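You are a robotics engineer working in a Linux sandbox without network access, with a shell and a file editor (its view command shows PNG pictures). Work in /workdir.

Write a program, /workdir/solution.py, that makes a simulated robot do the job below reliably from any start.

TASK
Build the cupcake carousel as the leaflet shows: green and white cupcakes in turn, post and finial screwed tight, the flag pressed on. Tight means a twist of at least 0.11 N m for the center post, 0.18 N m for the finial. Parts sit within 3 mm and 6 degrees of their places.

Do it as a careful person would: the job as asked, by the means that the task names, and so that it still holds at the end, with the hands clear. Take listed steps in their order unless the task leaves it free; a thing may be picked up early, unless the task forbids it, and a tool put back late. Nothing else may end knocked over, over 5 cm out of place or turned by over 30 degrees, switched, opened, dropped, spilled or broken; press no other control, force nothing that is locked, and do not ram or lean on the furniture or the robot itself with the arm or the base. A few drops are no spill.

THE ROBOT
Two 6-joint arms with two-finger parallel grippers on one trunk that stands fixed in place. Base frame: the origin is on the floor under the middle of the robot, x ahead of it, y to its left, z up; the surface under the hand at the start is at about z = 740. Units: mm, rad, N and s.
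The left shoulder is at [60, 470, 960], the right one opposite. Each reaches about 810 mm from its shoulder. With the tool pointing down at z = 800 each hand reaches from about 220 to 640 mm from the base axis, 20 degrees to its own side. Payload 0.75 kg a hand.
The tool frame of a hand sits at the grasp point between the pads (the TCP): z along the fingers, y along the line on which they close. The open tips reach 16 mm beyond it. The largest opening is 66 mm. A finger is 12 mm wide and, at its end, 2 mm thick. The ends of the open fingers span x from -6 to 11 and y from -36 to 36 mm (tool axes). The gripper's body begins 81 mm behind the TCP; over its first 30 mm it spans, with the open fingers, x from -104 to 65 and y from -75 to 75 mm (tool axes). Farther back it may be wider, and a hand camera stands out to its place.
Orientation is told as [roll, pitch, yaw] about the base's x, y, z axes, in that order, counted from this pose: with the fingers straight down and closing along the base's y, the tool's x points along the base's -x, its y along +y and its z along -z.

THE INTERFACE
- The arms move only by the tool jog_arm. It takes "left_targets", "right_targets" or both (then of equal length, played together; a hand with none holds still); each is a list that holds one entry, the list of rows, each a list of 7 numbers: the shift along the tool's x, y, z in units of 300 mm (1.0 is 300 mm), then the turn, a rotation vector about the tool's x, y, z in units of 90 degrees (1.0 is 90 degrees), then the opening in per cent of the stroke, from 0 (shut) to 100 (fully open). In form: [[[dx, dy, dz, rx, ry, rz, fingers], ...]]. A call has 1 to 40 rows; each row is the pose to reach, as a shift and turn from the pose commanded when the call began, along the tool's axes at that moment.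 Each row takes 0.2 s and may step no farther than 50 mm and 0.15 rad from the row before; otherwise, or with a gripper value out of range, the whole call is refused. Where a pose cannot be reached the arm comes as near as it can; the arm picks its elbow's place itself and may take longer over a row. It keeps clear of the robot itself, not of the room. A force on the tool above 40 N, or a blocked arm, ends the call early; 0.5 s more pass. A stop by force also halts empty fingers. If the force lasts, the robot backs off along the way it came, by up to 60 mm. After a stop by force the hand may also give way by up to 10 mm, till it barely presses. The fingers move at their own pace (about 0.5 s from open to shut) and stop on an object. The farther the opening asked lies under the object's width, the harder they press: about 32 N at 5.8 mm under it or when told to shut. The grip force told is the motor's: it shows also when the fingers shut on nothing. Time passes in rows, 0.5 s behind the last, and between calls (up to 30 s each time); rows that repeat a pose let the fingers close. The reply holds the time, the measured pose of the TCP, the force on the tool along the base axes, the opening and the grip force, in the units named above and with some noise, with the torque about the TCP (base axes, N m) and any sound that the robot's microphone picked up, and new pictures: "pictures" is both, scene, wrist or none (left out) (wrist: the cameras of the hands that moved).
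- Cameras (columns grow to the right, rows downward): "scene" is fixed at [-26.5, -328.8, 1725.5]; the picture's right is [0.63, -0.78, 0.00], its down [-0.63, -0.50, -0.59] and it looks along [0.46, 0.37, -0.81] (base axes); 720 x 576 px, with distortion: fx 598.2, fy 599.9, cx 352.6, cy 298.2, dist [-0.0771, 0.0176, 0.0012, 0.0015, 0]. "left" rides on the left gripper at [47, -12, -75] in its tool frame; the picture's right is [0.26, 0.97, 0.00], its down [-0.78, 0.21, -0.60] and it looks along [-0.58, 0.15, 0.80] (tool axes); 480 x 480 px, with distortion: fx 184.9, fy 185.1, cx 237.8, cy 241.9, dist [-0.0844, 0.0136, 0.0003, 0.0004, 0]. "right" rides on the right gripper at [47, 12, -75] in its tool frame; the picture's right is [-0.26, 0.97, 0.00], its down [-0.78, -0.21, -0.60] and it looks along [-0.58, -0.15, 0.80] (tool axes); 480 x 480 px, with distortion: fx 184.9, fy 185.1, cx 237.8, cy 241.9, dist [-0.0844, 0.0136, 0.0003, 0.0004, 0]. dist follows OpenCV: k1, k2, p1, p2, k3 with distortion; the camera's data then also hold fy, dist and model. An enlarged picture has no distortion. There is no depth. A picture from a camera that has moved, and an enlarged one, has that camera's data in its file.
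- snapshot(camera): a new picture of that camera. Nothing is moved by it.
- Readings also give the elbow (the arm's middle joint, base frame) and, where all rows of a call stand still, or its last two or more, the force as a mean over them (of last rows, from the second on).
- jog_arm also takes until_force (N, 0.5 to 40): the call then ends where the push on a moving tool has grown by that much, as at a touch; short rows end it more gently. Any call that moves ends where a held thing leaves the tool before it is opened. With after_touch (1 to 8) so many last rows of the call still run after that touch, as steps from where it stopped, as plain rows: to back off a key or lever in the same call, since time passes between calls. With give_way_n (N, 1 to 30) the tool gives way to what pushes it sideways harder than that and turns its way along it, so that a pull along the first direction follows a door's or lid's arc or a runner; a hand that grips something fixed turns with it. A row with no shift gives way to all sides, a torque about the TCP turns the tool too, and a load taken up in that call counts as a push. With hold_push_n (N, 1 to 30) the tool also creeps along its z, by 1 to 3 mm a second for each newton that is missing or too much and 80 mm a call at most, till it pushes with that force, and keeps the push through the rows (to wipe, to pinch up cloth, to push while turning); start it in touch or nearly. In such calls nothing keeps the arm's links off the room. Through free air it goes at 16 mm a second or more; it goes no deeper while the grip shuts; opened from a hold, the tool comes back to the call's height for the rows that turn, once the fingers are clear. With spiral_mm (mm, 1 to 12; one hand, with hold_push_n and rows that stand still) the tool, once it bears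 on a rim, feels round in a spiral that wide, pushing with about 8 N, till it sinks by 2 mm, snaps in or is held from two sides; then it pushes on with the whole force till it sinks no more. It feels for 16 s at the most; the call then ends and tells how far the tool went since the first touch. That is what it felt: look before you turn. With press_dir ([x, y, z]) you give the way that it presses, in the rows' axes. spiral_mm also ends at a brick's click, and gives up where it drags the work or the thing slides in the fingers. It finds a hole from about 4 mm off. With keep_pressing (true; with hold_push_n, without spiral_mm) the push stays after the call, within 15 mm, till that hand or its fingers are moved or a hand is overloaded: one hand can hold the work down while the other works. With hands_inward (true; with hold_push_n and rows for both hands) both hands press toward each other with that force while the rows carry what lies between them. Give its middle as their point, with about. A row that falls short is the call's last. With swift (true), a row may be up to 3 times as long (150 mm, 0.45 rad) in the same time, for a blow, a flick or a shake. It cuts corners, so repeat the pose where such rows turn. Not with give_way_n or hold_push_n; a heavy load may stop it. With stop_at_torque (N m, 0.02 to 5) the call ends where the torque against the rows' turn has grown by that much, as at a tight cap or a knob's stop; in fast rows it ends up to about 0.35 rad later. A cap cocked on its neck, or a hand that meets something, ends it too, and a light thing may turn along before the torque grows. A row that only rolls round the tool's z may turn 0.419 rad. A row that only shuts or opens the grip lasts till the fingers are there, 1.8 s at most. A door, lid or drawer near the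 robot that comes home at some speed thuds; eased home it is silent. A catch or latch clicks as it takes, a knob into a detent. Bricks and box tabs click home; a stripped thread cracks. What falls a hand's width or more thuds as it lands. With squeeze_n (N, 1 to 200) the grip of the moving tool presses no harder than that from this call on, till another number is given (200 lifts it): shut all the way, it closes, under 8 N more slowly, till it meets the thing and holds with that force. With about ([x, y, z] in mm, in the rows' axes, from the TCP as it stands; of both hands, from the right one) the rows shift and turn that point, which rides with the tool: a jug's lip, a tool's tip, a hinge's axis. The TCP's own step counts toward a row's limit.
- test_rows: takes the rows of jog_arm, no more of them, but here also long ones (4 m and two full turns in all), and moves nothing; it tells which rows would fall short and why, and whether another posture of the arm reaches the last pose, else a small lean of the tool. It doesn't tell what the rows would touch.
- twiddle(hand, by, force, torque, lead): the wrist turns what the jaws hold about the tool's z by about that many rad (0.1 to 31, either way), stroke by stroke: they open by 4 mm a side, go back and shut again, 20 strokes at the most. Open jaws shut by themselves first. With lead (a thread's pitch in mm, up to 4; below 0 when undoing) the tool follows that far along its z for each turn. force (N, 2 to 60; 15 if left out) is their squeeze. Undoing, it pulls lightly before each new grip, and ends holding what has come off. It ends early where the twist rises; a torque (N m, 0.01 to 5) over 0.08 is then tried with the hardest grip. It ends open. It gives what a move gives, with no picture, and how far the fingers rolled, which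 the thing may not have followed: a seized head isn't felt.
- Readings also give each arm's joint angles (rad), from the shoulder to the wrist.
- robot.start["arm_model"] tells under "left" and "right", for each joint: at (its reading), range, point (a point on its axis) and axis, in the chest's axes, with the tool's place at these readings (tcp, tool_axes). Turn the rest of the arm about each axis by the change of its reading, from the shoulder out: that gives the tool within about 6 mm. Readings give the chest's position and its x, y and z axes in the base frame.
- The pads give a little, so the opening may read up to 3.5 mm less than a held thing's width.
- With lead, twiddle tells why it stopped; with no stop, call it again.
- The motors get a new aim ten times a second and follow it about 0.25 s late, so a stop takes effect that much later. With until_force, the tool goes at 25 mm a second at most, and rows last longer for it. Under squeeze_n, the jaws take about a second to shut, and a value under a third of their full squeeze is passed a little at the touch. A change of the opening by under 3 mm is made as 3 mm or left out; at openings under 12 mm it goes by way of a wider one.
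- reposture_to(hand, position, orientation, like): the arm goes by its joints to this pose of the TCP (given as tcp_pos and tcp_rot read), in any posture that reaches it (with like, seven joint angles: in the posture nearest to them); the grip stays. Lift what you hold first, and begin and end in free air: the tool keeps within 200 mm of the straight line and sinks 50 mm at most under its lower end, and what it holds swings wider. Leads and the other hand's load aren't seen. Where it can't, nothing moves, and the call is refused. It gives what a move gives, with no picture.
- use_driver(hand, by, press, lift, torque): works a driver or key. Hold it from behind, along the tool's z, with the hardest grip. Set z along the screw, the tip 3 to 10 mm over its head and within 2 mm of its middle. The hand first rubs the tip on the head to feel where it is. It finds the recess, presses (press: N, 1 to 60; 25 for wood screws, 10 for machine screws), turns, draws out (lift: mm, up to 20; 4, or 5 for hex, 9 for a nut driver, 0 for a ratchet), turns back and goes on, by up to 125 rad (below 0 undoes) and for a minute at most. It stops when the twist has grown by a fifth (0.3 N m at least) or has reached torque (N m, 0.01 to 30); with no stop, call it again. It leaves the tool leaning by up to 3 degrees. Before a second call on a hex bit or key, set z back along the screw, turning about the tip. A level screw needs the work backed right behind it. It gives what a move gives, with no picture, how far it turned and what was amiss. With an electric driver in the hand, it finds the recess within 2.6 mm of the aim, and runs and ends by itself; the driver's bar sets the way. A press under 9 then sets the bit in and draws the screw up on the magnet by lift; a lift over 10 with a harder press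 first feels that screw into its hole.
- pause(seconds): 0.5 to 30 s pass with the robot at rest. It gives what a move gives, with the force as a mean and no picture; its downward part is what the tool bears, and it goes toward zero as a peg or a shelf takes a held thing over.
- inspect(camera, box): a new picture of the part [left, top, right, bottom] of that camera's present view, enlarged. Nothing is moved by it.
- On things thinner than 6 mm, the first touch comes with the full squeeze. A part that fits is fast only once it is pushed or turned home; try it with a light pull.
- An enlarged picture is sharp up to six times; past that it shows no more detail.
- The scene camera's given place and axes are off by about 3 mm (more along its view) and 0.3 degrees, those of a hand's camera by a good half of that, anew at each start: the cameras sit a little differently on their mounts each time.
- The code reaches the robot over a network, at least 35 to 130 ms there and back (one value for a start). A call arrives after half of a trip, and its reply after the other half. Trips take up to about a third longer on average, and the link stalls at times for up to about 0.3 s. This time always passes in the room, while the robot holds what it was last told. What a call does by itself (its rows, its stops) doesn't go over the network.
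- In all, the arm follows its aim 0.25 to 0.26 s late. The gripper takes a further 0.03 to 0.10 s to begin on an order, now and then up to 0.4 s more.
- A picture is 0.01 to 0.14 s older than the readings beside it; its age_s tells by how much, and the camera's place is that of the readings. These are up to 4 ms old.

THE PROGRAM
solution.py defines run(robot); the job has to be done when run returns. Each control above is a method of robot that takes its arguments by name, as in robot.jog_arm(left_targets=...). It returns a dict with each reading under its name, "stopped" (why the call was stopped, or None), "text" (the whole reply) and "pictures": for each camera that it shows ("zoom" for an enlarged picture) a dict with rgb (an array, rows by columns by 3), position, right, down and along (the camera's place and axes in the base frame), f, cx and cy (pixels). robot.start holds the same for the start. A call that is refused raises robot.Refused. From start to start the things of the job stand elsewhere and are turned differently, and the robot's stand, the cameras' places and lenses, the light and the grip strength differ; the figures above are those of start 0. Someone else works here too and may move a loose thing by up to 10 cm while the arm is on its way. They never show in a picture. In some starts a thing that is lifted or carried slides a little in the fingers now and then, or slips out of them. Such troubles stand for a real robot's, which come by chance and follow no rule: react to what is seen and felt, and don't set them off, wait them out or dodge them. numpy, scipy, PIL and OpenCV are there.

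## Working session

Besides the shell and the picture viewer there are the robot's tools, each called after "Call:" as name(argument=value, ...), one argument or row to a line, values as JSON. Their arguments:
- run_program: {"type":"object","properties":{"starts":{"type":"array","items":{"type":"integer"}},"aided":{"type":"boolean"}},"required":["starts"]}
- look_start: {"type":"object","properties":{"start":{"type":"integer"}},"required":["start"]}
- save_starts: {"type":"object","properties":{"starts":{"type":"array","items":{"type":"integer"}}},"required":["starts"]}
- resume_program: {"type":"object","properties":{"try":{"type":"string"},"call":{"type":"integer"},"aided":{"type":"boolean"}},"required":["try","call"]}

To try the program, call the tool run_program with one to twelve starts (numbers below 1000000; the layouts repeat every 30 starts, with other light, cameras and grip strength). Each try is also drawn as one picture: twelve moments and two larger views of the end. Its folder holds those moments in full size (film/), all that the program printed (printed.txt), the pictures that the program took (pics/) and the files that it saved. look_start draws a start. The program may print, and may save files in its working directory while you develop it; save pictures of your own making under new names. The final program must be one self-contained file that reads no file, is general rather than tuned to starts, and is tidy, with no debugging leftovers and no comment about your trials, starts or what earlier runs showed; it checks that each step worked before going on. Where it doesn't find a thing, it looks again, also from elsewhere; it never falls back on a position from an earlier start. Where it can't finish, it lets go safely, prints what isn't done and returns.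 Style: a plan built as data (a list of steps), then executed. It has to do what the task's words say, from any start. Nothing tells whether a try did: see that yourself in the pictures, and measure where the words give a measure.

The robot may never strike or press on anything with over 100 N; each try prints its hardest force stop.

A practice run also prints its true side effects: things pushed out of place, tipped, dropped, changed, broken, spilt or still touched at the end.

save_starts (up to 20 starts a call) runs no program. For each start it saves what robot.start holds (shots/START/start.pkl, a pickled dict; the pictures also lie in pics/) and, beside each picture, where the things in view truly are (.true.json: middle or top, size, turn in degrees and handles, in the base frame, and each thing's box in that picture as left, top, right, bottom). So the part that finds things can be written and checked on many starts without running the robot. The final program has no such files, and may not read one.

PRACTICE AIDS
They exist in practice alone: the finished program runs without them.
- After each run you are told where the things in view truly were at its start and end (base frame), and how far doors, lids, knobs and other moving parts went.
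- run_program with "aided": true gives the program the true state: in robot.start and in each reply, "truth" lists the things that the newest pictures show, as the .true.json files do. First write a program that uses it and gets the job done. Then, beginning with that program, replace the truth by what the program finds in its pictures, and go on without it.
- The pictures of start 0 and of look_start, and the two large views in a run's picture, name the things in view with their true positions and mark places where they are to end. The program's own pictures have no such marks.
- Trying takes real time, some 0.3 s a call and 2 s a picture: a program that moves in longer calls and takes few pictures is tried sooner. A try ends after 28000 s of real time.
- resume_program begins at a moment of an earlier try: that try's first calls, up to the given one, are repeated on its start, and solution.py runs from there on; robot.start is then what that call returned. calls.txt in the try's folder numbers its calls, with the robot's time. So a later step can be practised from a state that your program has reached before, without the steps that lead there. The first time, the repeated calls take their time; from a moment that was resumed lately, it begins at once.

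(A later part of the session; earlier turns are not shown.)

```bash
cd /workdir && cat dev/h_eyes.py
```

```text
# ---------------------------------------------------------------- looking

TABLE_AREA = ((200, -650), (850, 760))
BASE_AREA = ((300, -250), (720, 350))
WALL_FROM_BASE = 780.0
WOOD_COLOUR = np.array([1.37, 1.0, 0.745])
SEEN = 0.3  # the least agreement of an outline with the picture


def disc(middle, radius):
    return middle + radius * level(np.arange(12) * 30 * DEG)


def padded(points, margin):
    return (points[:, None] + margin * STAR).reshape(-1, 3)


def acquire(view, part, reach):
    """Turns a view so that a part's outline falls on the part, if it is within so many rad."""
    outline = Outline(view, part.kind.shape, inverse(view.pose) @ part.pose)
    if len(outline.points) < 50:
        return 0.0
    right, down = outline.best_slide(reach * view.focal[0]) / view.focal
    middle = carry(inverse(view.pose), part.pose[:3, 3])
    view.change[3:] += change_of(frame(rotation=swing(unit(middle / middle[2] + [right, down, 0]), unit(middle))))[3:]
    return agreement(fit([view], [part], [view.freedom(8, 0.06)], (10, 6, 3))[:, 0])


class Eyes:
    """Finds the parts and keeps track of them."""

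    def __init__(self, robot, room):
        self.room, self.arms = room, room.arms
        self.scene, self.base = Camera(robot, "scene"), None
        for arm in self.arms:
            outwards = -np.sign(arm.chain.shoulder[1]) * np.array([0, -20, -38, -55, -75]) * DEG
            angles = arm.solve(frame(arm.chain.shoulder + 190 * level(outwards) + 60 * Z, tool_axes(outwards, 0.0)))
            angles = angles[room.clearance(arm, angles, solids=room.solids()) > 20]
            arm.parking = max(angles, key=lambda angles: self.table_in_sight(arm, angles) - abs(angles[0]))

    def table_in_sight(self, arm, angles):
        lens = self.scene.lens
        image = lens.open.copy()
        for body in arm.bodies(angles):
            lens.mask(body, image)
        places = np.array(list(itertools.product(range(280, 700, 40), range(-480, 600, 40), [TABLE])))
        return lens.sees(lens.project(places), image) @ (0.1 + (length(places - [490, 50, TABLE]) < 180))

    def sights(self, arm, target, count, heights=(985, 1045)):
        """Joint angles, as unlike each other as may be, from which a hand's camera sees a point."""
        angles = np.array([arm.sight(target, bearing * DEG, lean * DEG, height) for height in heights
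                           for bearing in range(-45, 46, 15) for lean in (-25, -12, 0, 10, 20, 32)])
        angles = angles[(arm.chain.leeway(angles) > 0.15) & (self.room.clearance(arm, angles, FULL_GAP) > 18)]
        away = length(arm.pose_at(angles)[:, :3, 3] - target)
        angles, chosen = angles[away < away.min(initial=np.inf) + 220], []
        while len(chosen) < min(count, len(angles)):
            spread = length(angles[:, None] - np.array(chosen)).min(1) if chosen else -away[away < away.min() + 220]
            chosen.append(angles[spread.argmax()])
        return chosen

    def look_from(self, arm, angles):
        """Takes an empty hand to these joint angles and gets its fingers out of its camera's view."""
        if angles is not arm.angles:
            self.room.go(arm, angles)
        if arm.gap < FULL_GAP - 6:
            arm.set_fingers(FULL_GAP)

    def tour(self, arm, goals, close_up=None):
        """Views from each of these joint angles; the arm ends parked."""
        views = []
        while goals:
            goal = goals.pop(int(np.argmin(arm.chain.travel(arm.angles, np.array(goals)))))
            with contextlib.suppress(Trouble):
                self.look_from(arm, goal)
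                views.append(arm.camera.shoot(self.arms))
                if close_up is not None and views[-1].sharpness(close_up.mean(0)):
                    views.append(arm.camera.shoot(self.arms, close_up))
        self.room.go(arm, arm.parking)
        return views

    def scene_views(self):
        corners = np.array(list(itertools.product((230, 700), (-220, 220), (TABLE, TABLE + 110))))
        return [self.scene.shoot(self.arms, corners + y * Y) for y in (-280, 60, 400)]

    def side_sights(self, arm, count):
        return self.sights(arm, np.array([460, 100 + 0.72 * arm.chain.shoulder[1], TABLE]), count)

    def find_base(self):
        """Looks for the base with the scene camera, then with each hand."""
        middle = np.array([490, 50, TABLE])
        for arm in (None, *self.arms):
            views = self.tour(arm, self.sights(arm, middle, 2)) if arm else [self.scene.shoot(self.arms, disc(middle, 330))]
            for view in views:
                for score, base in find([view], BASE, 1, [], BASE_AREA):
                    if score > SEEN:
                        return base
        raise Trouble("the base is nowhere to be seen")

    def calibrate(self):
        """Finds the base, and from many views of it the errors of the arms and cameras. Returns the views."""
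        self.room.fixtures = np.array([(450, 0, TABLE, *Z, 700, 205)], float)
        for arm in self.arms:
            self.room.go(arm, arm.parking)
        base = self.base = self.find_base()
        middle = base.pose[:3, 3]
        self.room.wall = max(middle[1] + WALL_FROM_BASE, self.room.wall)
        views = [*self.scene_views(), self.scene.shoot(self.arms, disc(middle, 130))]
        for arm in self.arms:
            views += self.tour(arm, self.sights(arm, middle, 6) + self.side_sights(arm, 3), disc(middle, 165))
        unknowns, good = [base.freedom(20, spin=0.1), (self.scene.errors, [3, 3, 5, 0.005, 0.005, 0.005])], []
        for camera in (self.scene, *(arm.camera for arm in self.arms)):
            own = [view for view in views if view.camera is camera]
            scores = np.array([acquire(view, base, 0.17 if camera.arm else 0.03) for view in own])
            fitting = [view for view, score in zip(own, scores) if score > max(0.6 * scores.max(), SEEN)]
            if camera.arm and len(fitting) < 4:
                raise Trouble(f"the {camera.name} camera does not make out the base")
            for view in set(own) - set(fitting):
                view.change[:] = 0
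            self.take_tint(camera, fitting, own)
            good += fitting
        for arm in self.arms:
            unknowns += [(arm.errors, [0.02] * 5 + [0.05, 3, 3, 2, 0.004, 0.004, 0.004]),
                         (arm.camera.errors, [1.8, 1.8, 2.5, 0.003, 0.003, 0.003])]
        fit(good, [base], unknowns + [view.freedom(0.3, 0.001) for view in good], (6, 4, 2))
        far = heading(middle - self.arms[0].chain.shoulder) - heading(base.pose[:3, 0])
        base.ride_on(None, base.pose @ spun(far - wrap(far, BASE.period)))
        base.done, self.room.parts = True, [base]
        self.room.fixtures = np.zeros((0, 8))
        return [view for view in views if view.distortion.any() or view.camera is self.scene]

    def take_tint(self, camera, fitting, views):
        """Takes a camera's colour cast from the table around the base."""
        points = np.vstack([disc(self.base.pose[:3, 3] - 20 * Z, radius) for radius in (130, 142, 154)])
        colours = np.vstack([WOOD_COLOUR * 100] + [view.sample(view.rgb, pixels)[view.sees(pixels)] + 1
                                                   for view in fitting for pixels in [view.project(points)]])
        camera.tint = np.median(colours / colours[:, 1:2], 0) / WOOD_COLOUR
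        for view in views:
            view.maps.clear()

    def take_stock(self, views):
        """Finds all loose parts anew. Returns whether none is missing."""
        room, complete = self.room, True
        room.parts = [part for part in room.parts if part.done or part.parent]
        for kind, count in STOCK.items():
            count -= sum(part.kind is kind for part in room.parts)
            found = []
            for lying in (False, True)[:1 + bool(kind.lying)]:
                if sum(score > 1.5 * SEEN for score, _ in found) < count:
                    found += find(views, kind, count, room.parts, TABLE_AREA, lying)
            for score, part in sorted(found, key=lambda pair: -pair[0]):
                if count and score > 0.8 * SEEN and part.gap_to(room.parts) > -5:
                    room.parts.append(part)
                    count -= 1
            complete &= count == 0
            for view in views:
                view.maps.clear()
        self.note_fixtures()
        return complete

    def note_fixtures(self):
        """Infers the rack, the board, the leaflet and the free table from the parts."""
        room, middle = self.room, self.base.pose[:3, 3] * [1, 1, 0]
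        loose = [part for part in room.parts if not part.done and part.parent is None]
        standing = [part for part in loose if slant(part.pose) < 0.3]
        fixtures = [(*part.pose[:2, 3], 750, *Z, 25, 10) for part in standing if part.kind is POLE]
        board = np.array([part.pose[:2, 3] for part in standing if part.kind in (POST, FLAG)])
        if len(board) and length(board[0] - board[-1]) < 170:
            fixtures += [(*place, 745, *Z, 23, 5) for place in np.linspace(board[0], board[-1], 6)]
        if not len(room.free_spots):
            places = np.array([part.pose[:3, 3] for part in [self.base, *loose]])[:, :2]
            leaflet = middle + [(290, y, TABLE + 110) for y in range(-150, 301, 50)]
            fixtures += [(*place, *Z, 55, 130) for place in leaflet if length(places - place[:2]).min() > 95]
            border = cv2.convexHull(np.float32(np.vstack([places, disc(middle, 165)[:, :2]])))
            room.free_spots = np.array([(x, y, TABLE) for x in range(200, 700, 20) for y in range(-500, 600, 20)
                                        if cv2.pointPolygonTest(border, (x, y), False) > 0])
        room.fixtures = np.unique(np.vstack([room.fixtures, *fixtures]).round(), axis=0)

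    def follow_base(self, views):
        """Finds the base again if it has been moved."""
        base = self.base
        unknowns = [base.freedom(4, spin=0.04)] + [view.freedom(1.5, 0.004) for view in views]
        if agreement(fit(views, [base], unknowns, (8, 4, 2), self.room.parts)[:, 0]) < SEEN:
            for score, found in find(views, BASE, 1, [], BASE_AREA):
                if score > SEEN:
                    spin = heading(found.pose[:3, 0]) - heading(base.pose[:3, 0])
                    base.ride_on(None, found.pose @ spun(wrap(spin, BASE.period) - spin))
        base.keep_change()

    def survey(self, views=()):
        """Finds all loose parts, looking from more places while any is missing."""
        views = list(views)
        for count in (2, 5):
            if views and self.take_stock(views):
                return
            for arm in self.arms:
                if not arm.load:
                    goals = self.side_sights(arm, count)[-3:] + self.sights(arm, self.base.pose[:3, 3], count)[-2:]
                    views += self.tour(arm, goals)
            views = views[-14:] + self.scene_views()
            self.follow_base(views)
        self.take_stock(views)

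    def forget(self, part):
        self.room.parts.remove(part)
        raise Lost(f"the {part.kind.name} is not where it was")

    def look_closely(self, part):
        """Finds out just how a part rests."""
        arm = min(self.arms, key=lambda arm: length(arm.chain.shoulder - part.middle))
        for goal in self.sights(arm, part.middle, 3, (900, 985)):
            self.look_from(arm, goal)
            if self.check_part(arm, part, True) > 2.2 * SEEN:
                return
        if self.check_part(arm, part) < SEEN:
            self.forget(part)

    def check_part(self, arm, part, unsure=False):
        """Corrects a resting part's pose by what a hand's camera sees of it; if unsure, it may rest in any way."""
        views = [arm.camera.shoot(self.arms, padded(part.hull(), 14))]
        start, kind = part.pose, part.kind
        outline = Outline(views[0], kind.shape, inverse(views[0].pose) @ start)
        guesses = [start]
        if len(outline.points):
            right, down = outline.best_slide(11 * np.median(outline.scale)) / np.median(outline.scale)
            shift, sight = views[0].pose[:3, :3] @ [right, down, 0], unit(part.middle - views[0].pose[:3, 3])
            guesses.append(frame(shift - sight * shift[2] / min(sight[2], -0.4)) @ start)
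        if unsure:
            views.append(self.scene.shoot(self.arms, padded(part.hull(), 14)))
            rests = np.vstack([resting_poses(kind, True), resting_poses(kind, False)])
            places = [carry(guess, kind.shape.middle) * [1, 1, 0] + rise * Z for guess in guesses for rise in (0, 10)]
            guesses += [frame(place) @ rest for place in places for rest in rests]
        loose = [view.freedom(2, 0.001) for view in views[1:]]
        return self.best_of(part, guesses, lambda: fit(views, [part], [part.freedom(6, 2, 0.01), *loose], (5, 2.5, 1.2),
                                                       self.room.parts), 0.75)

    @staticmethod
    def best_of(placed, guesses, fitting, enough):
        """Fits from each guess of a pose till one is good enough, and keeps the best. Returns its agreement."""
        start, results = placed.pose, []
        for guess in guesses:
            placed.ride_on(placed.parent, guess)
            outlines = fitting()[:, 0]
            results.append((agreement(outlines), sum(len(outline.points) for outline in outlines), placed.pose))
            if results[-1][0] > enough and results[-1][1] >= 0.7 * results[0][1]:
                break
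        scores, counts, poses = zip(*results)
        shown = np.minimum(np.array(counts) / (0.7 * max(counts) + 1), 1)
        best = (scores * shown - 0.08 * (np.arange(len(scores)) > 0)).argmax()
        placed.ride_on(placed.parent, poses[best] if scores[best] > SEEN else start)
        return scores[best]

    def fit_grip(self, arm, views):
        """Finds how a part sits in the fingers; it may have slid or swung in them."""
        part, start = arm.load, arm.grip.pose
        slides = [0 * Z] + [far * way for far in (7, 16) for way in (-Z, start[:3, 2])] + [7 * Z]
        guesses = [frame(slide) @ start @ nudge([0, 0, 0, 0, swung * DEG, 0])
                   for swung in (0, 10, -10, 22, -22, 40, -40) for slide in slides[:6 if abs(swung) < 20 else 2]]
        unknowns = [(arm.grip.change, [3, 1, 3, 0.015, 0.05, 0.02]), part.freedom(0, spin=0.05)]
        return self.best_of(arm.grip, guesses, lambda: fit(views, [part], unknowns, (5, 2.5, 1.2), self.room.parts), 0.55)

    def check_grip(self, arm):
        return self.fit_grip(arm, [arm.camera.shoot(self.arms, padded(arm.load.hull(), 10))])

    def post_watcher(self, arm, angles, target):
        """Sends the other hand to where it sees a point from the side while this arm works at these angles."""
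        room, watcher = self.room, self.room.other(arm)
        options = np.array([watcher.angles] + [
            watcher.sight(target, bearing * DEG, lean * DEG, target[2] + rise) for bearing in range(-45, 46, 15)
            for lean, rise in ((0, 150), (15, 110), (15, 170), (30, 70), (30, 120), (42, 50), (42, 85))])
        solids = np.vstack([room.solids([arm.load]), room.bulk(arm, angles, 45), room.bulk(arm, arm.angles, 25)])
        able = (watcher.chain.leeway(options) > 0.1) & (room.clearance(watcher, options, FULL_GAP, solids=solids) > 20)
        eyes = watcher.camera.pose_at(options)
        sight, own = target - eyes[:, :3, 3], target - arm.camera.pose_at(angles[0])[:3, 3]
        marks = target + 10 * Z + np.array([0 * X, 14 * X, -14 * X, 14 * Y, -14 * Y, 25 * Z])
        rays = marks[:, None] + np.linspace(0.08, 0.8, 25)[:, None] * (eyes[:, None, None, :3, 3] - marks[:, None])
        hidden = (distances(rays, np.vstack([room.solids([arm.load]), room.bulk(arm, angles[0])])).min((-1, -2)) < 0).mean(1)
        worth = np.abs(np.sin(heading(sight) - heading(own))) - 2 * hidden - length(sight) / 700 + 0.6 * unit(sight)[:, 2]
        worth += 0.2 * (np.arange(len(options)) == 0) - 9 * ((unit(sight) * eyes[:, :3, 2]).sum(1) < np.cos(17 * DEG))
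        best = np.where(able, worth, -np.inf).argmax()
        if able[best]:
            self.look_from(watcher, options[best] if best else watcher.angles)

    def check_seat(self, arm, part, seat):
        """Measures a part, held or not, against the carousel with all cameras. Returns the agreement of each."""
        hull, middle = part.hull(), seat.pose[:3, 3]
        around = np.vstack([disc(middle, 50), disc(middle + seat.depth * Z, 20), padded(hull, 8)])
        low = around[around[:, 2] < max(hull[:, 2].min(), middle[2] + seat.depth) + 70]
        views = [arm.camera.shoot(self.arms, low)]
        views += [camera.shoot(self.arms, around) for camera in (self.room.other(arm).camera, self.scene)]
        guides = [other for other in self.room.parts if other.done and other.kind in (POST, CANOPY, FINIAL) and other is not part]
        unknowns = [(arm.trim, [1.5, 1.5, 1.5, 0.005, 0.005, 0.005]), self.base.freedom(2, spin=0.02),
                    views[1].freedom(1.5, 0.005), views[2].freedom(0.7, 0.0005)]
        unknowns += [guide.freedom(0.3, 0.5, 0.002, 0.005) for guide in guides]
        unknowns.append((arm.grip.change, [2.5, 0.7, 2.5, 0.012, 0.04, 0.015]) if part is arm.load
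                        else part.freedom(3, 4, 0.05, 0.05))
        for again in (True, False):
            outlines = fit(views, [part, self.base, *guides], unknowns, (5, 2.5, 1.2), self.room.parts)
            if agreement(outlines[:, 0]) > 1.6 * SEEN or not again:
                break
            if part is arm.load:
                self.fit_grip(arm, views)
            else:
                guesses = [*frame(8 * np.array([0 * Z, X, -X, Y, -Y, Z, -Z])) @ part.pose, seat.pose]
                self.best_of(part, guesses, lambda: fit(views, [part], unknowns[-1:], (5, 2.5, 1.2), self.room.parts), 0.6)
        for placed in (self.base, arm.grip, part):
            placed.keep_change()
        return agreement(outlines[:, 0]), agreement(outlines[:, 1:].ravel())
```

```bash
cd /workdir && cat dev/i_hands.py dev/j_job.py
```

```text
# ---------------------------------------------------------------- handling

DRAW = 38.0  # how far the rack may be drawn out of the way


class Hands:
    """Takes parts, puts them down and screws them on."""

    def __init__(self, room, eyes):
        self.room, self.eyes = room, eyes
        self.origin = None  # where the part in hand was taken from

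    def approach(self, arm, part, grip):
        """Brings the open fingers round a part, looking at it on the way."""
        room, kind = self.room, part.kind
        arm.opening = min(kind.width + 2 * kind.play, FULL_GAP)
        before = part.pose @ grip @ BACK_OFF
        rises = np.array([1, 0.6, 0.3, 0]) * np.clip(part.hull()[:, 2].max() + 30 - before[2, 3], 10, 70)
        angles = arm.solve(raised(before, rises))
        able = (arm.chain.leeway(angles) > 0.03) & (room.clearance(arm, angles, arm.opening, solids=room.solids()) > 8)
        room.go(arm, angles[np.argmax(able | (rises == 0))])
        for nearer in (True, False):
            if self.eyes.check_part(arm, part) < SEEN and not part.parent:
                self.eyes.forget(part)
            if room.ease(arm, part, part.pose, part.pose @ grip, 16, arm.opening) < -0.1:
                raise Trouble(f"the {kind.name} needs another grip")
            if nearer:
                room.go(arm, arm.solve(part.pose @ grip @ BACK_OFF), 80)
        arm.line_to(part.pose @ grip, speed=45)
        if arm.home_in(part.pose @ grip, within=1.6, tries=3) > 6:
            arm.settle_aim()
            arm.line_to(arm.pose @ BACK_OFF)
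            raise Lost(f"the hand does not get to the {kind.name}")

    def shut_on(self, arm, part):
        arm.set_fingers(0, part.kind.squeeze)
        if not 0.72 * part.kind.width - 2 < arm.gap < part.kind.width + 4:
            arm.set_fingers(part.kind.width + 2 * part.kind.play)
            arm.line_to(arm.pose @ BACK_OFF)
            raise Lost(f"the fingers missed the {part.kind.name}")

    def grasp(self, arm, part, grip):
        """Grips a part, which the fingers centre between them."""
        self.approach(arm, part, grip)
        self.shut_on(arm, part)
        self.origin = Seat(part.pose, lips=(16.0,))
        local = inverse(arm.pose) @ part.pose
        middle = local[:3, 3] - local[:3, 2] * (local[:3, 3] @ local[:3, 2])
        centred = frame(middle * [1, 0, 1], swing(local[:3, 2], local[:3, 2] * [1, 0, 1])) @ frame(-middle) @ local
        arm.grip.ride_on(arm, arm.pose)
        part.ride_on(arm.grip, arm.pose @ centred)
        arm.load = part

    def lift(self, arm):
        arm.line_to(raised(arm.pose, 30.0), speed=35)
        self.check_hold(arm)

    def check_hold(self, arm):
        part = arm.load
        if arm.gap < part.kind.width / 2 or self.eyes.check_grip(arm) < SEEN and arm.gap < 0.72 * part.kind.width - 2:
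            arm.load = None
            self.room.parts.remove(part)
            raise Lost(f"the {part.kind.name} slipped out of the fingers")

    @staticmethod
    def aligned(arm, seat):
        """The tool pose that puts the held part on a seat with the least turn."""
        spin = seat.spin(arm.load)
        spin -= wrap(spin, seat.period) if seat.period else 0
        return seat.pose @ spun(spin) @ inverse(arm.load.pose) @ arm.pose

    def look_at_seat(self, arm, seat):
        held, guides = self.eyes.check_seat(arm, arm.load, seat)
        if guides < SEEN:
            raise Lost("the base is not where it was")
        if held < SEEN:
            self.check_hold(arm)

    def hover(self, arm, seat):
        """Carries the held part over a seat."""
        for _ in range(3):
            ease, tool = self.room.placing(arm, seat)
            if ease <= -0.1:
                raise Trouble(f"the {arm.load.kind.name} can't be put there as it is held")
            angles = arm.solve(raised(tool, seat.depth + 12))
            if seat.parent:
                self.eyes.post_watcher(arm, angles[None], carry(seat.pose, seat.depth * Z))
            self.room.go(arm, angles, 120)
            self.check_hold(arm)
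            if seat.parent:
                self.look_at_seat(arm, seat)
            change = change_of(inverse(tool) @ self.aligned(arm, seat))
            if length(change[:3]) < 8 and length(change[3:]) < 0.12:
                return
        raise Trouble(f"the {arm.load.kind.name} keeps moving in the fingers")

    def lower(self, arm, seat):
        """Lowers the held part past each lip of its seat; where it catches, lifts it, looks and tries again."""
        part, aside = arm.load, np.zeros(3)
        for lip in seat.lips:
            goal = max(lip - 7, seat.slack - 2, 0)
            for attempt in range(7):
                tool = frame(aside) @ self.aligned(arm, seat)
                if seat.over(part) > lip + 1 or attempt:
                    arm.line_to(raised(tool, lip + 4), speed=40)
                    arm.home_in(raised(tool, lip + 4), (inverse(arm.pose) @ part.pose)[:3, 3], tries=3)
                arm.line_to(raised(tool, goal), speed=14)
                if seat.over(part) < max((lip + goal) / 2, seat.slack + 2.5) or not seat.parent:
                    break
                arm.line_to(raised(arm.pose, 5.0), speed=20)
                self.look_at_seat(arm, seat)
                aside = 0.35 * attempt * level(2.4 * attempt)
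            else:
                self.withdraw(arm, seat)
        if goal > seat.slack:
            arm.line_to(raised(frame(aside) @ self.aligned(arm, seat), seat.slack), speed=35)

    @staticmethod
    def withdraw(arm, seat):
        arm.line_to(raised(arm.pose, seat.depth + 10 - seat.over(arm.load)), speed=35)
        raise Trouble(f"the {arm.load.kind.name} does not go into its place")

    @staticmethod
    def press(arm, force):
        """Pushes down with so many N where the hand stands, and eases off again."""
        angles = arm.solve(raised(arm.pose, -1.0))
        rising = np.linspace(0, force, int(force / 5) + 2)[1:]
        with contextlib.suppress(Lost):
            arm.follow([angles] * len(rising), rising, rest=1)
        arm.follow([arm.angles], rest=1)

    def push_home(self, arm, seat, pushes):
        """Pushes the held part harder by turns till it is home. Takes it out again if it sits badly."""
        part = arm.load
        for push in pushes:
            part.caught |= push > 10 and seat.bears(part)
            self.press(arm, push)
            self.look_at_seat(arm, seat)
            if seat.has(part):
                break
        if pushes and not (seat.bears(part) or part.caught):
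            self.withdraw(arm, seat)

    def let_go(self, arm, seat):
        part, before = arm.load, arm.pose
        part.ride_on(seat.parent, part.pose if seat.parent else seat.pose @ spun(seat.spin(part) * bool(part.kind.period)))
        arm.load = None
        arm.set_fingers(part.kind.width + 10)
        arm.line_to(before @ BACK_OFF, speed=45)
        if seat.parent and self.eyes.check_seat(arm, part, seat)[0] < 0.6 * SEEN and not part.caught:
            self.eyes.forget(part)

    def put(self, arm, seat, pushes=()):
        if not arm.load.caught:
            self.hover(arm, seat)
            self.lower(arm, seat)
        try:
            self.push_home(arm, seat, pushes)
        except Trouble:
            if not (arm.load and arm.load.caught):
                raise
        self.let_go(arm, seat)

    def set_down(self, arm, sockets):
        """Puts the held part back, or on a rest."""
        seats = [*self.room.rests(arm.load, sockets), self.origin]
        self.put(arm, max(seats, key=lambda seat: min(self.room.placing(arm, seat)[0], 2 * EASY)))

    def best_stroke(self, part):
        """The arm and the grips, in clockwise order, of the best turn that can be given to a standing part."""
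        grips, costs = grips_on(part.kind)
        strokes = []
        for arm in self.room.arms:
            ease, angles = self.room.ease_at(arm, part, part.pose, 0.0), arm.solve(part.pose @ grips)
            leeway = np.minimum(arm.chain.leeway(angles), 0.5)
            for row, first in np.argwhere(ease > EASY / 2):
                columns = (first - np.arange(25)) % len(BEARINGS)
                smooth = np.abs(np.diff(angles[row, columns], axis=0)).max(1) < 0.3
                for count in range(4, 1 + np.argmin([*(smooth & (ease[row, columns[1:]] > EASY / 2)), False]), 2):
                    used = row, columns[:count + 1]
                    worth = 0.5 * np.log(count) + ease[used].min() + leeway[used].min() - 2 * costs[row, 0]
                    strokes.append((worth, arm, grips[used]))
        if not strokes:
            raise Trouble(f"no hand can turn the {part.kind.name}")
        return max(strokes, key=lambda stroke: stroke[0])[1:]

    def stroke(self, arm, part, seat, grips, twist, readings):
        """Turns a part through these grips, or till it resists, and goes back open. Returns whether it resisted.

        The torque read while it runs freely is the joints' friction; what is read beyond that is the twist.
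        """
        tools = raised(seat.pose @ spun(seat.spin(part)), seat.over(part)) @ grips
        way, twists, resists = arm.solve(tools), [], False
        arm.home_in(tools[0], within=1.3, tries=2)
        self.shut_on(arm, part)
        try:
            for reached in range(2, len(way), 2):
                arm.follow(way[reached - 1:reached + 1], 3.0)
                readings.append(arm.reply[arm.side + "_ft_torque"][2])
                twists.append(readings[-1] - min(np.median(readings), 0.09))
                resists = twists[-1] > 1.45 * twist or len(twists) > 3 and min(twists[-4:]) > 0.1
                if resists:
                    break
            arm.follow([arm.angles])
        finally:
            arm.set_fingers(part.kind.width + 2 * part.kind.play)
        arm.follow(arm.paced(way[reached::-1], 190))
        return resists

    def screw(self, part, seat, twist):
        """Runs a part down its thread till it is home and has resisted two strokes in a row."""
        arm, grips = self.best_stroke(part)
        self.eyes.post_watcher(arm, arm.solve(part.pose @ grips[::4]), seat.pose[:3, 3])
        self.approach(arm, part, grips[0])
        self.eyes.check_seat(arm, part, seat)
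        readings, resisted, tight = [], 0, False
        for _ in range(14):
            for _ in range(48 // len(grips) + 1):
                resisted = resisted + 1 if self.stroke(arm, part, seat, grips, twist, readings) else 0
                if resisted:
                    break
            if self.eyes.check_seat(arm, part, seat)[1] < SEEN:
                raise Lost("the base is not where it was")
            part.caught |= seat.over(part) < seat.slack - 2.5 and seat.bears(part)
            tight = resisted >= 2 and seat.has(part)
            if tight or resisted > 3 or not (seat.bears(part) or part.caught):
                break
        arm.line_to(arm.pose @ BACK_OFF)
        if not tight:
            raise Trouble(f"the {part.kind.name} does not get tight")

    def draw_rack(self, part):
        """Draws the rack, by the foot of a middle pole, a little way from a part that it hems in."""
        room = self.room
        poles = [pole for pole in room.loose(POLE) if not pole.parent and not pole.lying]
        if len(poles) < 2 or part.gap_to(poles) > 120:
            return False
        places = np.array([pole.middle for pole in poles])
        way = unit(np.cross(np.linalg.svd(places - places.mean(0))[2][0], Z))
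        way *= np.sign((places.mean(0) - part.middle) @ way)
        pole = poles[length(places - 0.9 * places.mean(0) - 0.1 * part.middle).argmin()]
        arm = min(room.arms, key=lambda arm: length(arm.chain.shoulder - pole.middle))
        bearing = heading(-way) - heading(pole.pose[:3, 0])
        grips = np.array([frame(height * Z, tool_axes(bearing + aside * DEG, lean * DEG)) for height in (38, 48, 60, 75)
                          for aside in (0, -12, 12) for lean in (58, 51, 65, 44)])
        ease = room.ease(arm, pole, pole.pose, pole.pose @ grips, 0.0, POLE.width + 2 * POLE.play)
        ahead = room.solids(poles)
        ahead = room.clearance(arm, arm.solve(frame(DRAW * way) @ pole.pose @ grips), solids=ahead[ahead[:, 6] != 25])
        worth = np.minimum(ease, ahead / 10).clip(-1, 2 * EASY) - 0.004 * np.arange(len(grips))
        if worth.max() < 0:
            return False
        self.approach(arm, pole, grips[worth.argmax()])
        self.shut_on(arm, pole)
        arm.line_to(frame(DRAW * way) @ arm.pose, speed=15)
        for other in poles:
            other.ride_on(None, frame(DRAW * way) @ other.pose)
        arm.follow([arm.angles])
        arm.set_fingers(POLE.width + 2 * POLE.play)
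        arm.line_to(arm.pose @ BACK_OFF)
        return True


# ---------------------------------------------------------------- the job

@dataclass(frozen=True, eq=False)
class Step:
    kind: Kind
    on: Kind  # what carries the part
    place: np.ndarray  # where its foot goes, in the axes of that
    lips: tuple  # the heights over that place at which it may catch
    pushes: tuple = (3.0,)  # N
    slack: float = 0.0  # how high it stands till it is screwed or pressed home
    within: float = 2.2  # how high it may seem to stand when it is home
    twist: float = 0.0  # N m


PLAN = [
    Step(POST, BASE, 0 * Z, (10.0,), slack=5.5, twist=0.11),
    Step(DRUM, BASE, 0 * Z, (183.0, 153.0)),
    *(Step((GREEN_CUPCAKE, WHITE_CUPCAKE)[ring % 2], BASE, RINGS[ring], (8.0,), (1.0,), within=1.7)
      for ring in (0, 5, 1, 4, 2, 3)),
    *(Step(POLE, BASE, SOCKETS[socket] + 2 * Z, (16.0,), (3.0, 6.0)) for socket in (0, 1, 5, 2, 4, 3)),
    Step(CANOPY, BASE, 106 * Z, (30.0, 16.0)),
    Step(FINIAL, POST, 174.3 * Z, (9.0,), slack=8.4, twist=0.18),
    Step(FLAG, FINIAL, 27 * Z, (10.0,), (12.0, 18.0, 24.0, 30.0), slack=5.0, within=1.0),
]


class Builder:
    """Carries out the steps of the plan and mends what goes wrong."""

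    def __init__(self, robot):
        self.room = Room([Arm(robot, side) for side in ("left", "right")])
        self.eyes = Eyes(robot, self.room)
        self.hands = Hands(self.room, self.eyes)
        self.built, self.stale, self.rack_drawn = {}, False, False

    def prepare(self):
        for arm in self.room.arms:
            arm.settle_aim()
        self.eyes.survey(self.eyes.calibrate())

    @property
    def holder(self):
        return next((arm for arm in self.room.arms if arm.load), None)

    def seat_of(self, step):
        parent = next(part for part in self.room.parts if part.done and part.kind is step.on)
        return Seat(frame(step.place), parent, step.lips, step.kind.period * (step.kind is CANOPY), step.slack, step.within)

    def sockets_besides(self, step):
        return [self.seat_of(other) for other in PLAN if other.kind is POLE and other is not step]

    def part_at(self, seat, kind):
        return next((part for part in self.room.loose(kind)
                     if part.parent is seat.parent and seat.beside(part) < 20), None)

    def bring(self, step, seat):
        """Gets a part onto a seat, by way of rests where it has to be gripped anew."""
        for _ in range(4):
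            arm, stop = self.holder, seat
            if not arm:
                misplaced = self.part_at(seat, step.kind)
                parts = [misplaced] if misplaced else self.room.loose(step.kind)
                if not parts:
                    raise Lost(f"no {step.kind.name} is in sight")
                for part in parts:
                    if not part.parent and (part.lying or part.kind is FINIAL):
                        self.eyes.look_closely(part)
                arm, part, grip, stop = self.room.choose(parts, seat, self.sockets_besides(step))
                if part.caught:
                    self.eyes.post_watcher(arm, arm.solve(part.pose @ grip)[None], seat.pose[:3, 3])
                    stop = seat
                self.hands.grasp(arm, part, grip)
                if not part.caught:
                    self.hands.lift(arm)
            part = arm.load
            self.hands.put(arm, stop, step.pushes if stop is seat else ())
            if stop is seat:
                return part
        raise Trouble(f"the {step.kind.name} does not get to its place")

    def attempt(self, step):
        seat = self.seat_of(step)
        part = self.part_at(seat, step.kind)
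        if not part or not (part.caught or seat.bears(part) if step.twist else seat.has(part)):
            part = self.bring(step, seat)
        if step.twist and (part.caught or seat.bears(part)):
            self.hands.screw(part, seat, step.twist)
        if not seat.has(part):
            raise Trouble(f"the {step.kind.name} does not sit right")
        part.done, self.built[step] = True, part

    def mend(self, step, troubles):
        """Gets ready for another attempt."""
        self.room.whim = min(0.12 * len(troubles), 0.6)
        if self.holder:
            self.hands.check_hold(self.holder)
        if isinstance(troubles[-1], Hemmed):
            self.stale = True
            if not self.rack_drawn and step.kind is not POLE and self.hands.draw_rack(self.room.loose(step.kind)[0]):
                self.rack_drawn = True
            else:
                self.room.daring = min(self.room.daring + 2, 6)
        if self.stale:
            self.eyes.survey()
            self.stale = False
        elif self.holder and len(troubles) % 2 == 0:
            self.hands.set_down(self.holder, self.sockets_besides(step))

    def carry_out(self, step):
        troubles, self.room.whim, self.room.daring = [], 0.0, 0.0
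        while len(troubles) < 10:
            try:
                if troubles:
                    self.mend(step, troubles)
                return self.attempt(step)
            except Trouble as trouble:
                print(f"Trying again: {trouble}.")
                troubles.append(trouble)
                self.stale |= isinstance(trouble, Lost)
        raise troubles[-1]

    def stand_clear(self):
        """Puts down what a hand still holds and parks the arms."""
        with contextlib.suppress(Trouble):
            if self.holder:
                self.hands.set_down(self.holder, self.sockets_besides(None))
        for arm in self.room.arms:
            with contextlib.suppress(Trouble):
                self.room.go(arm, arm.parking)


def run(robot):
    builder = Builder(robot)
    try:
        builder.prepare()
        for step in PLAN:
            builder.carry_out(step)
    except (Trouble, robot.Refused) as trouble:
        print(f"Giving up: {trouble}.")
    builder.stand_clear()
    left = [step.kind.name for step in PLAN if step not in builder.built]
    print(f"Not done: {', '.join(left)}." if left else "The carousel is built.")
```

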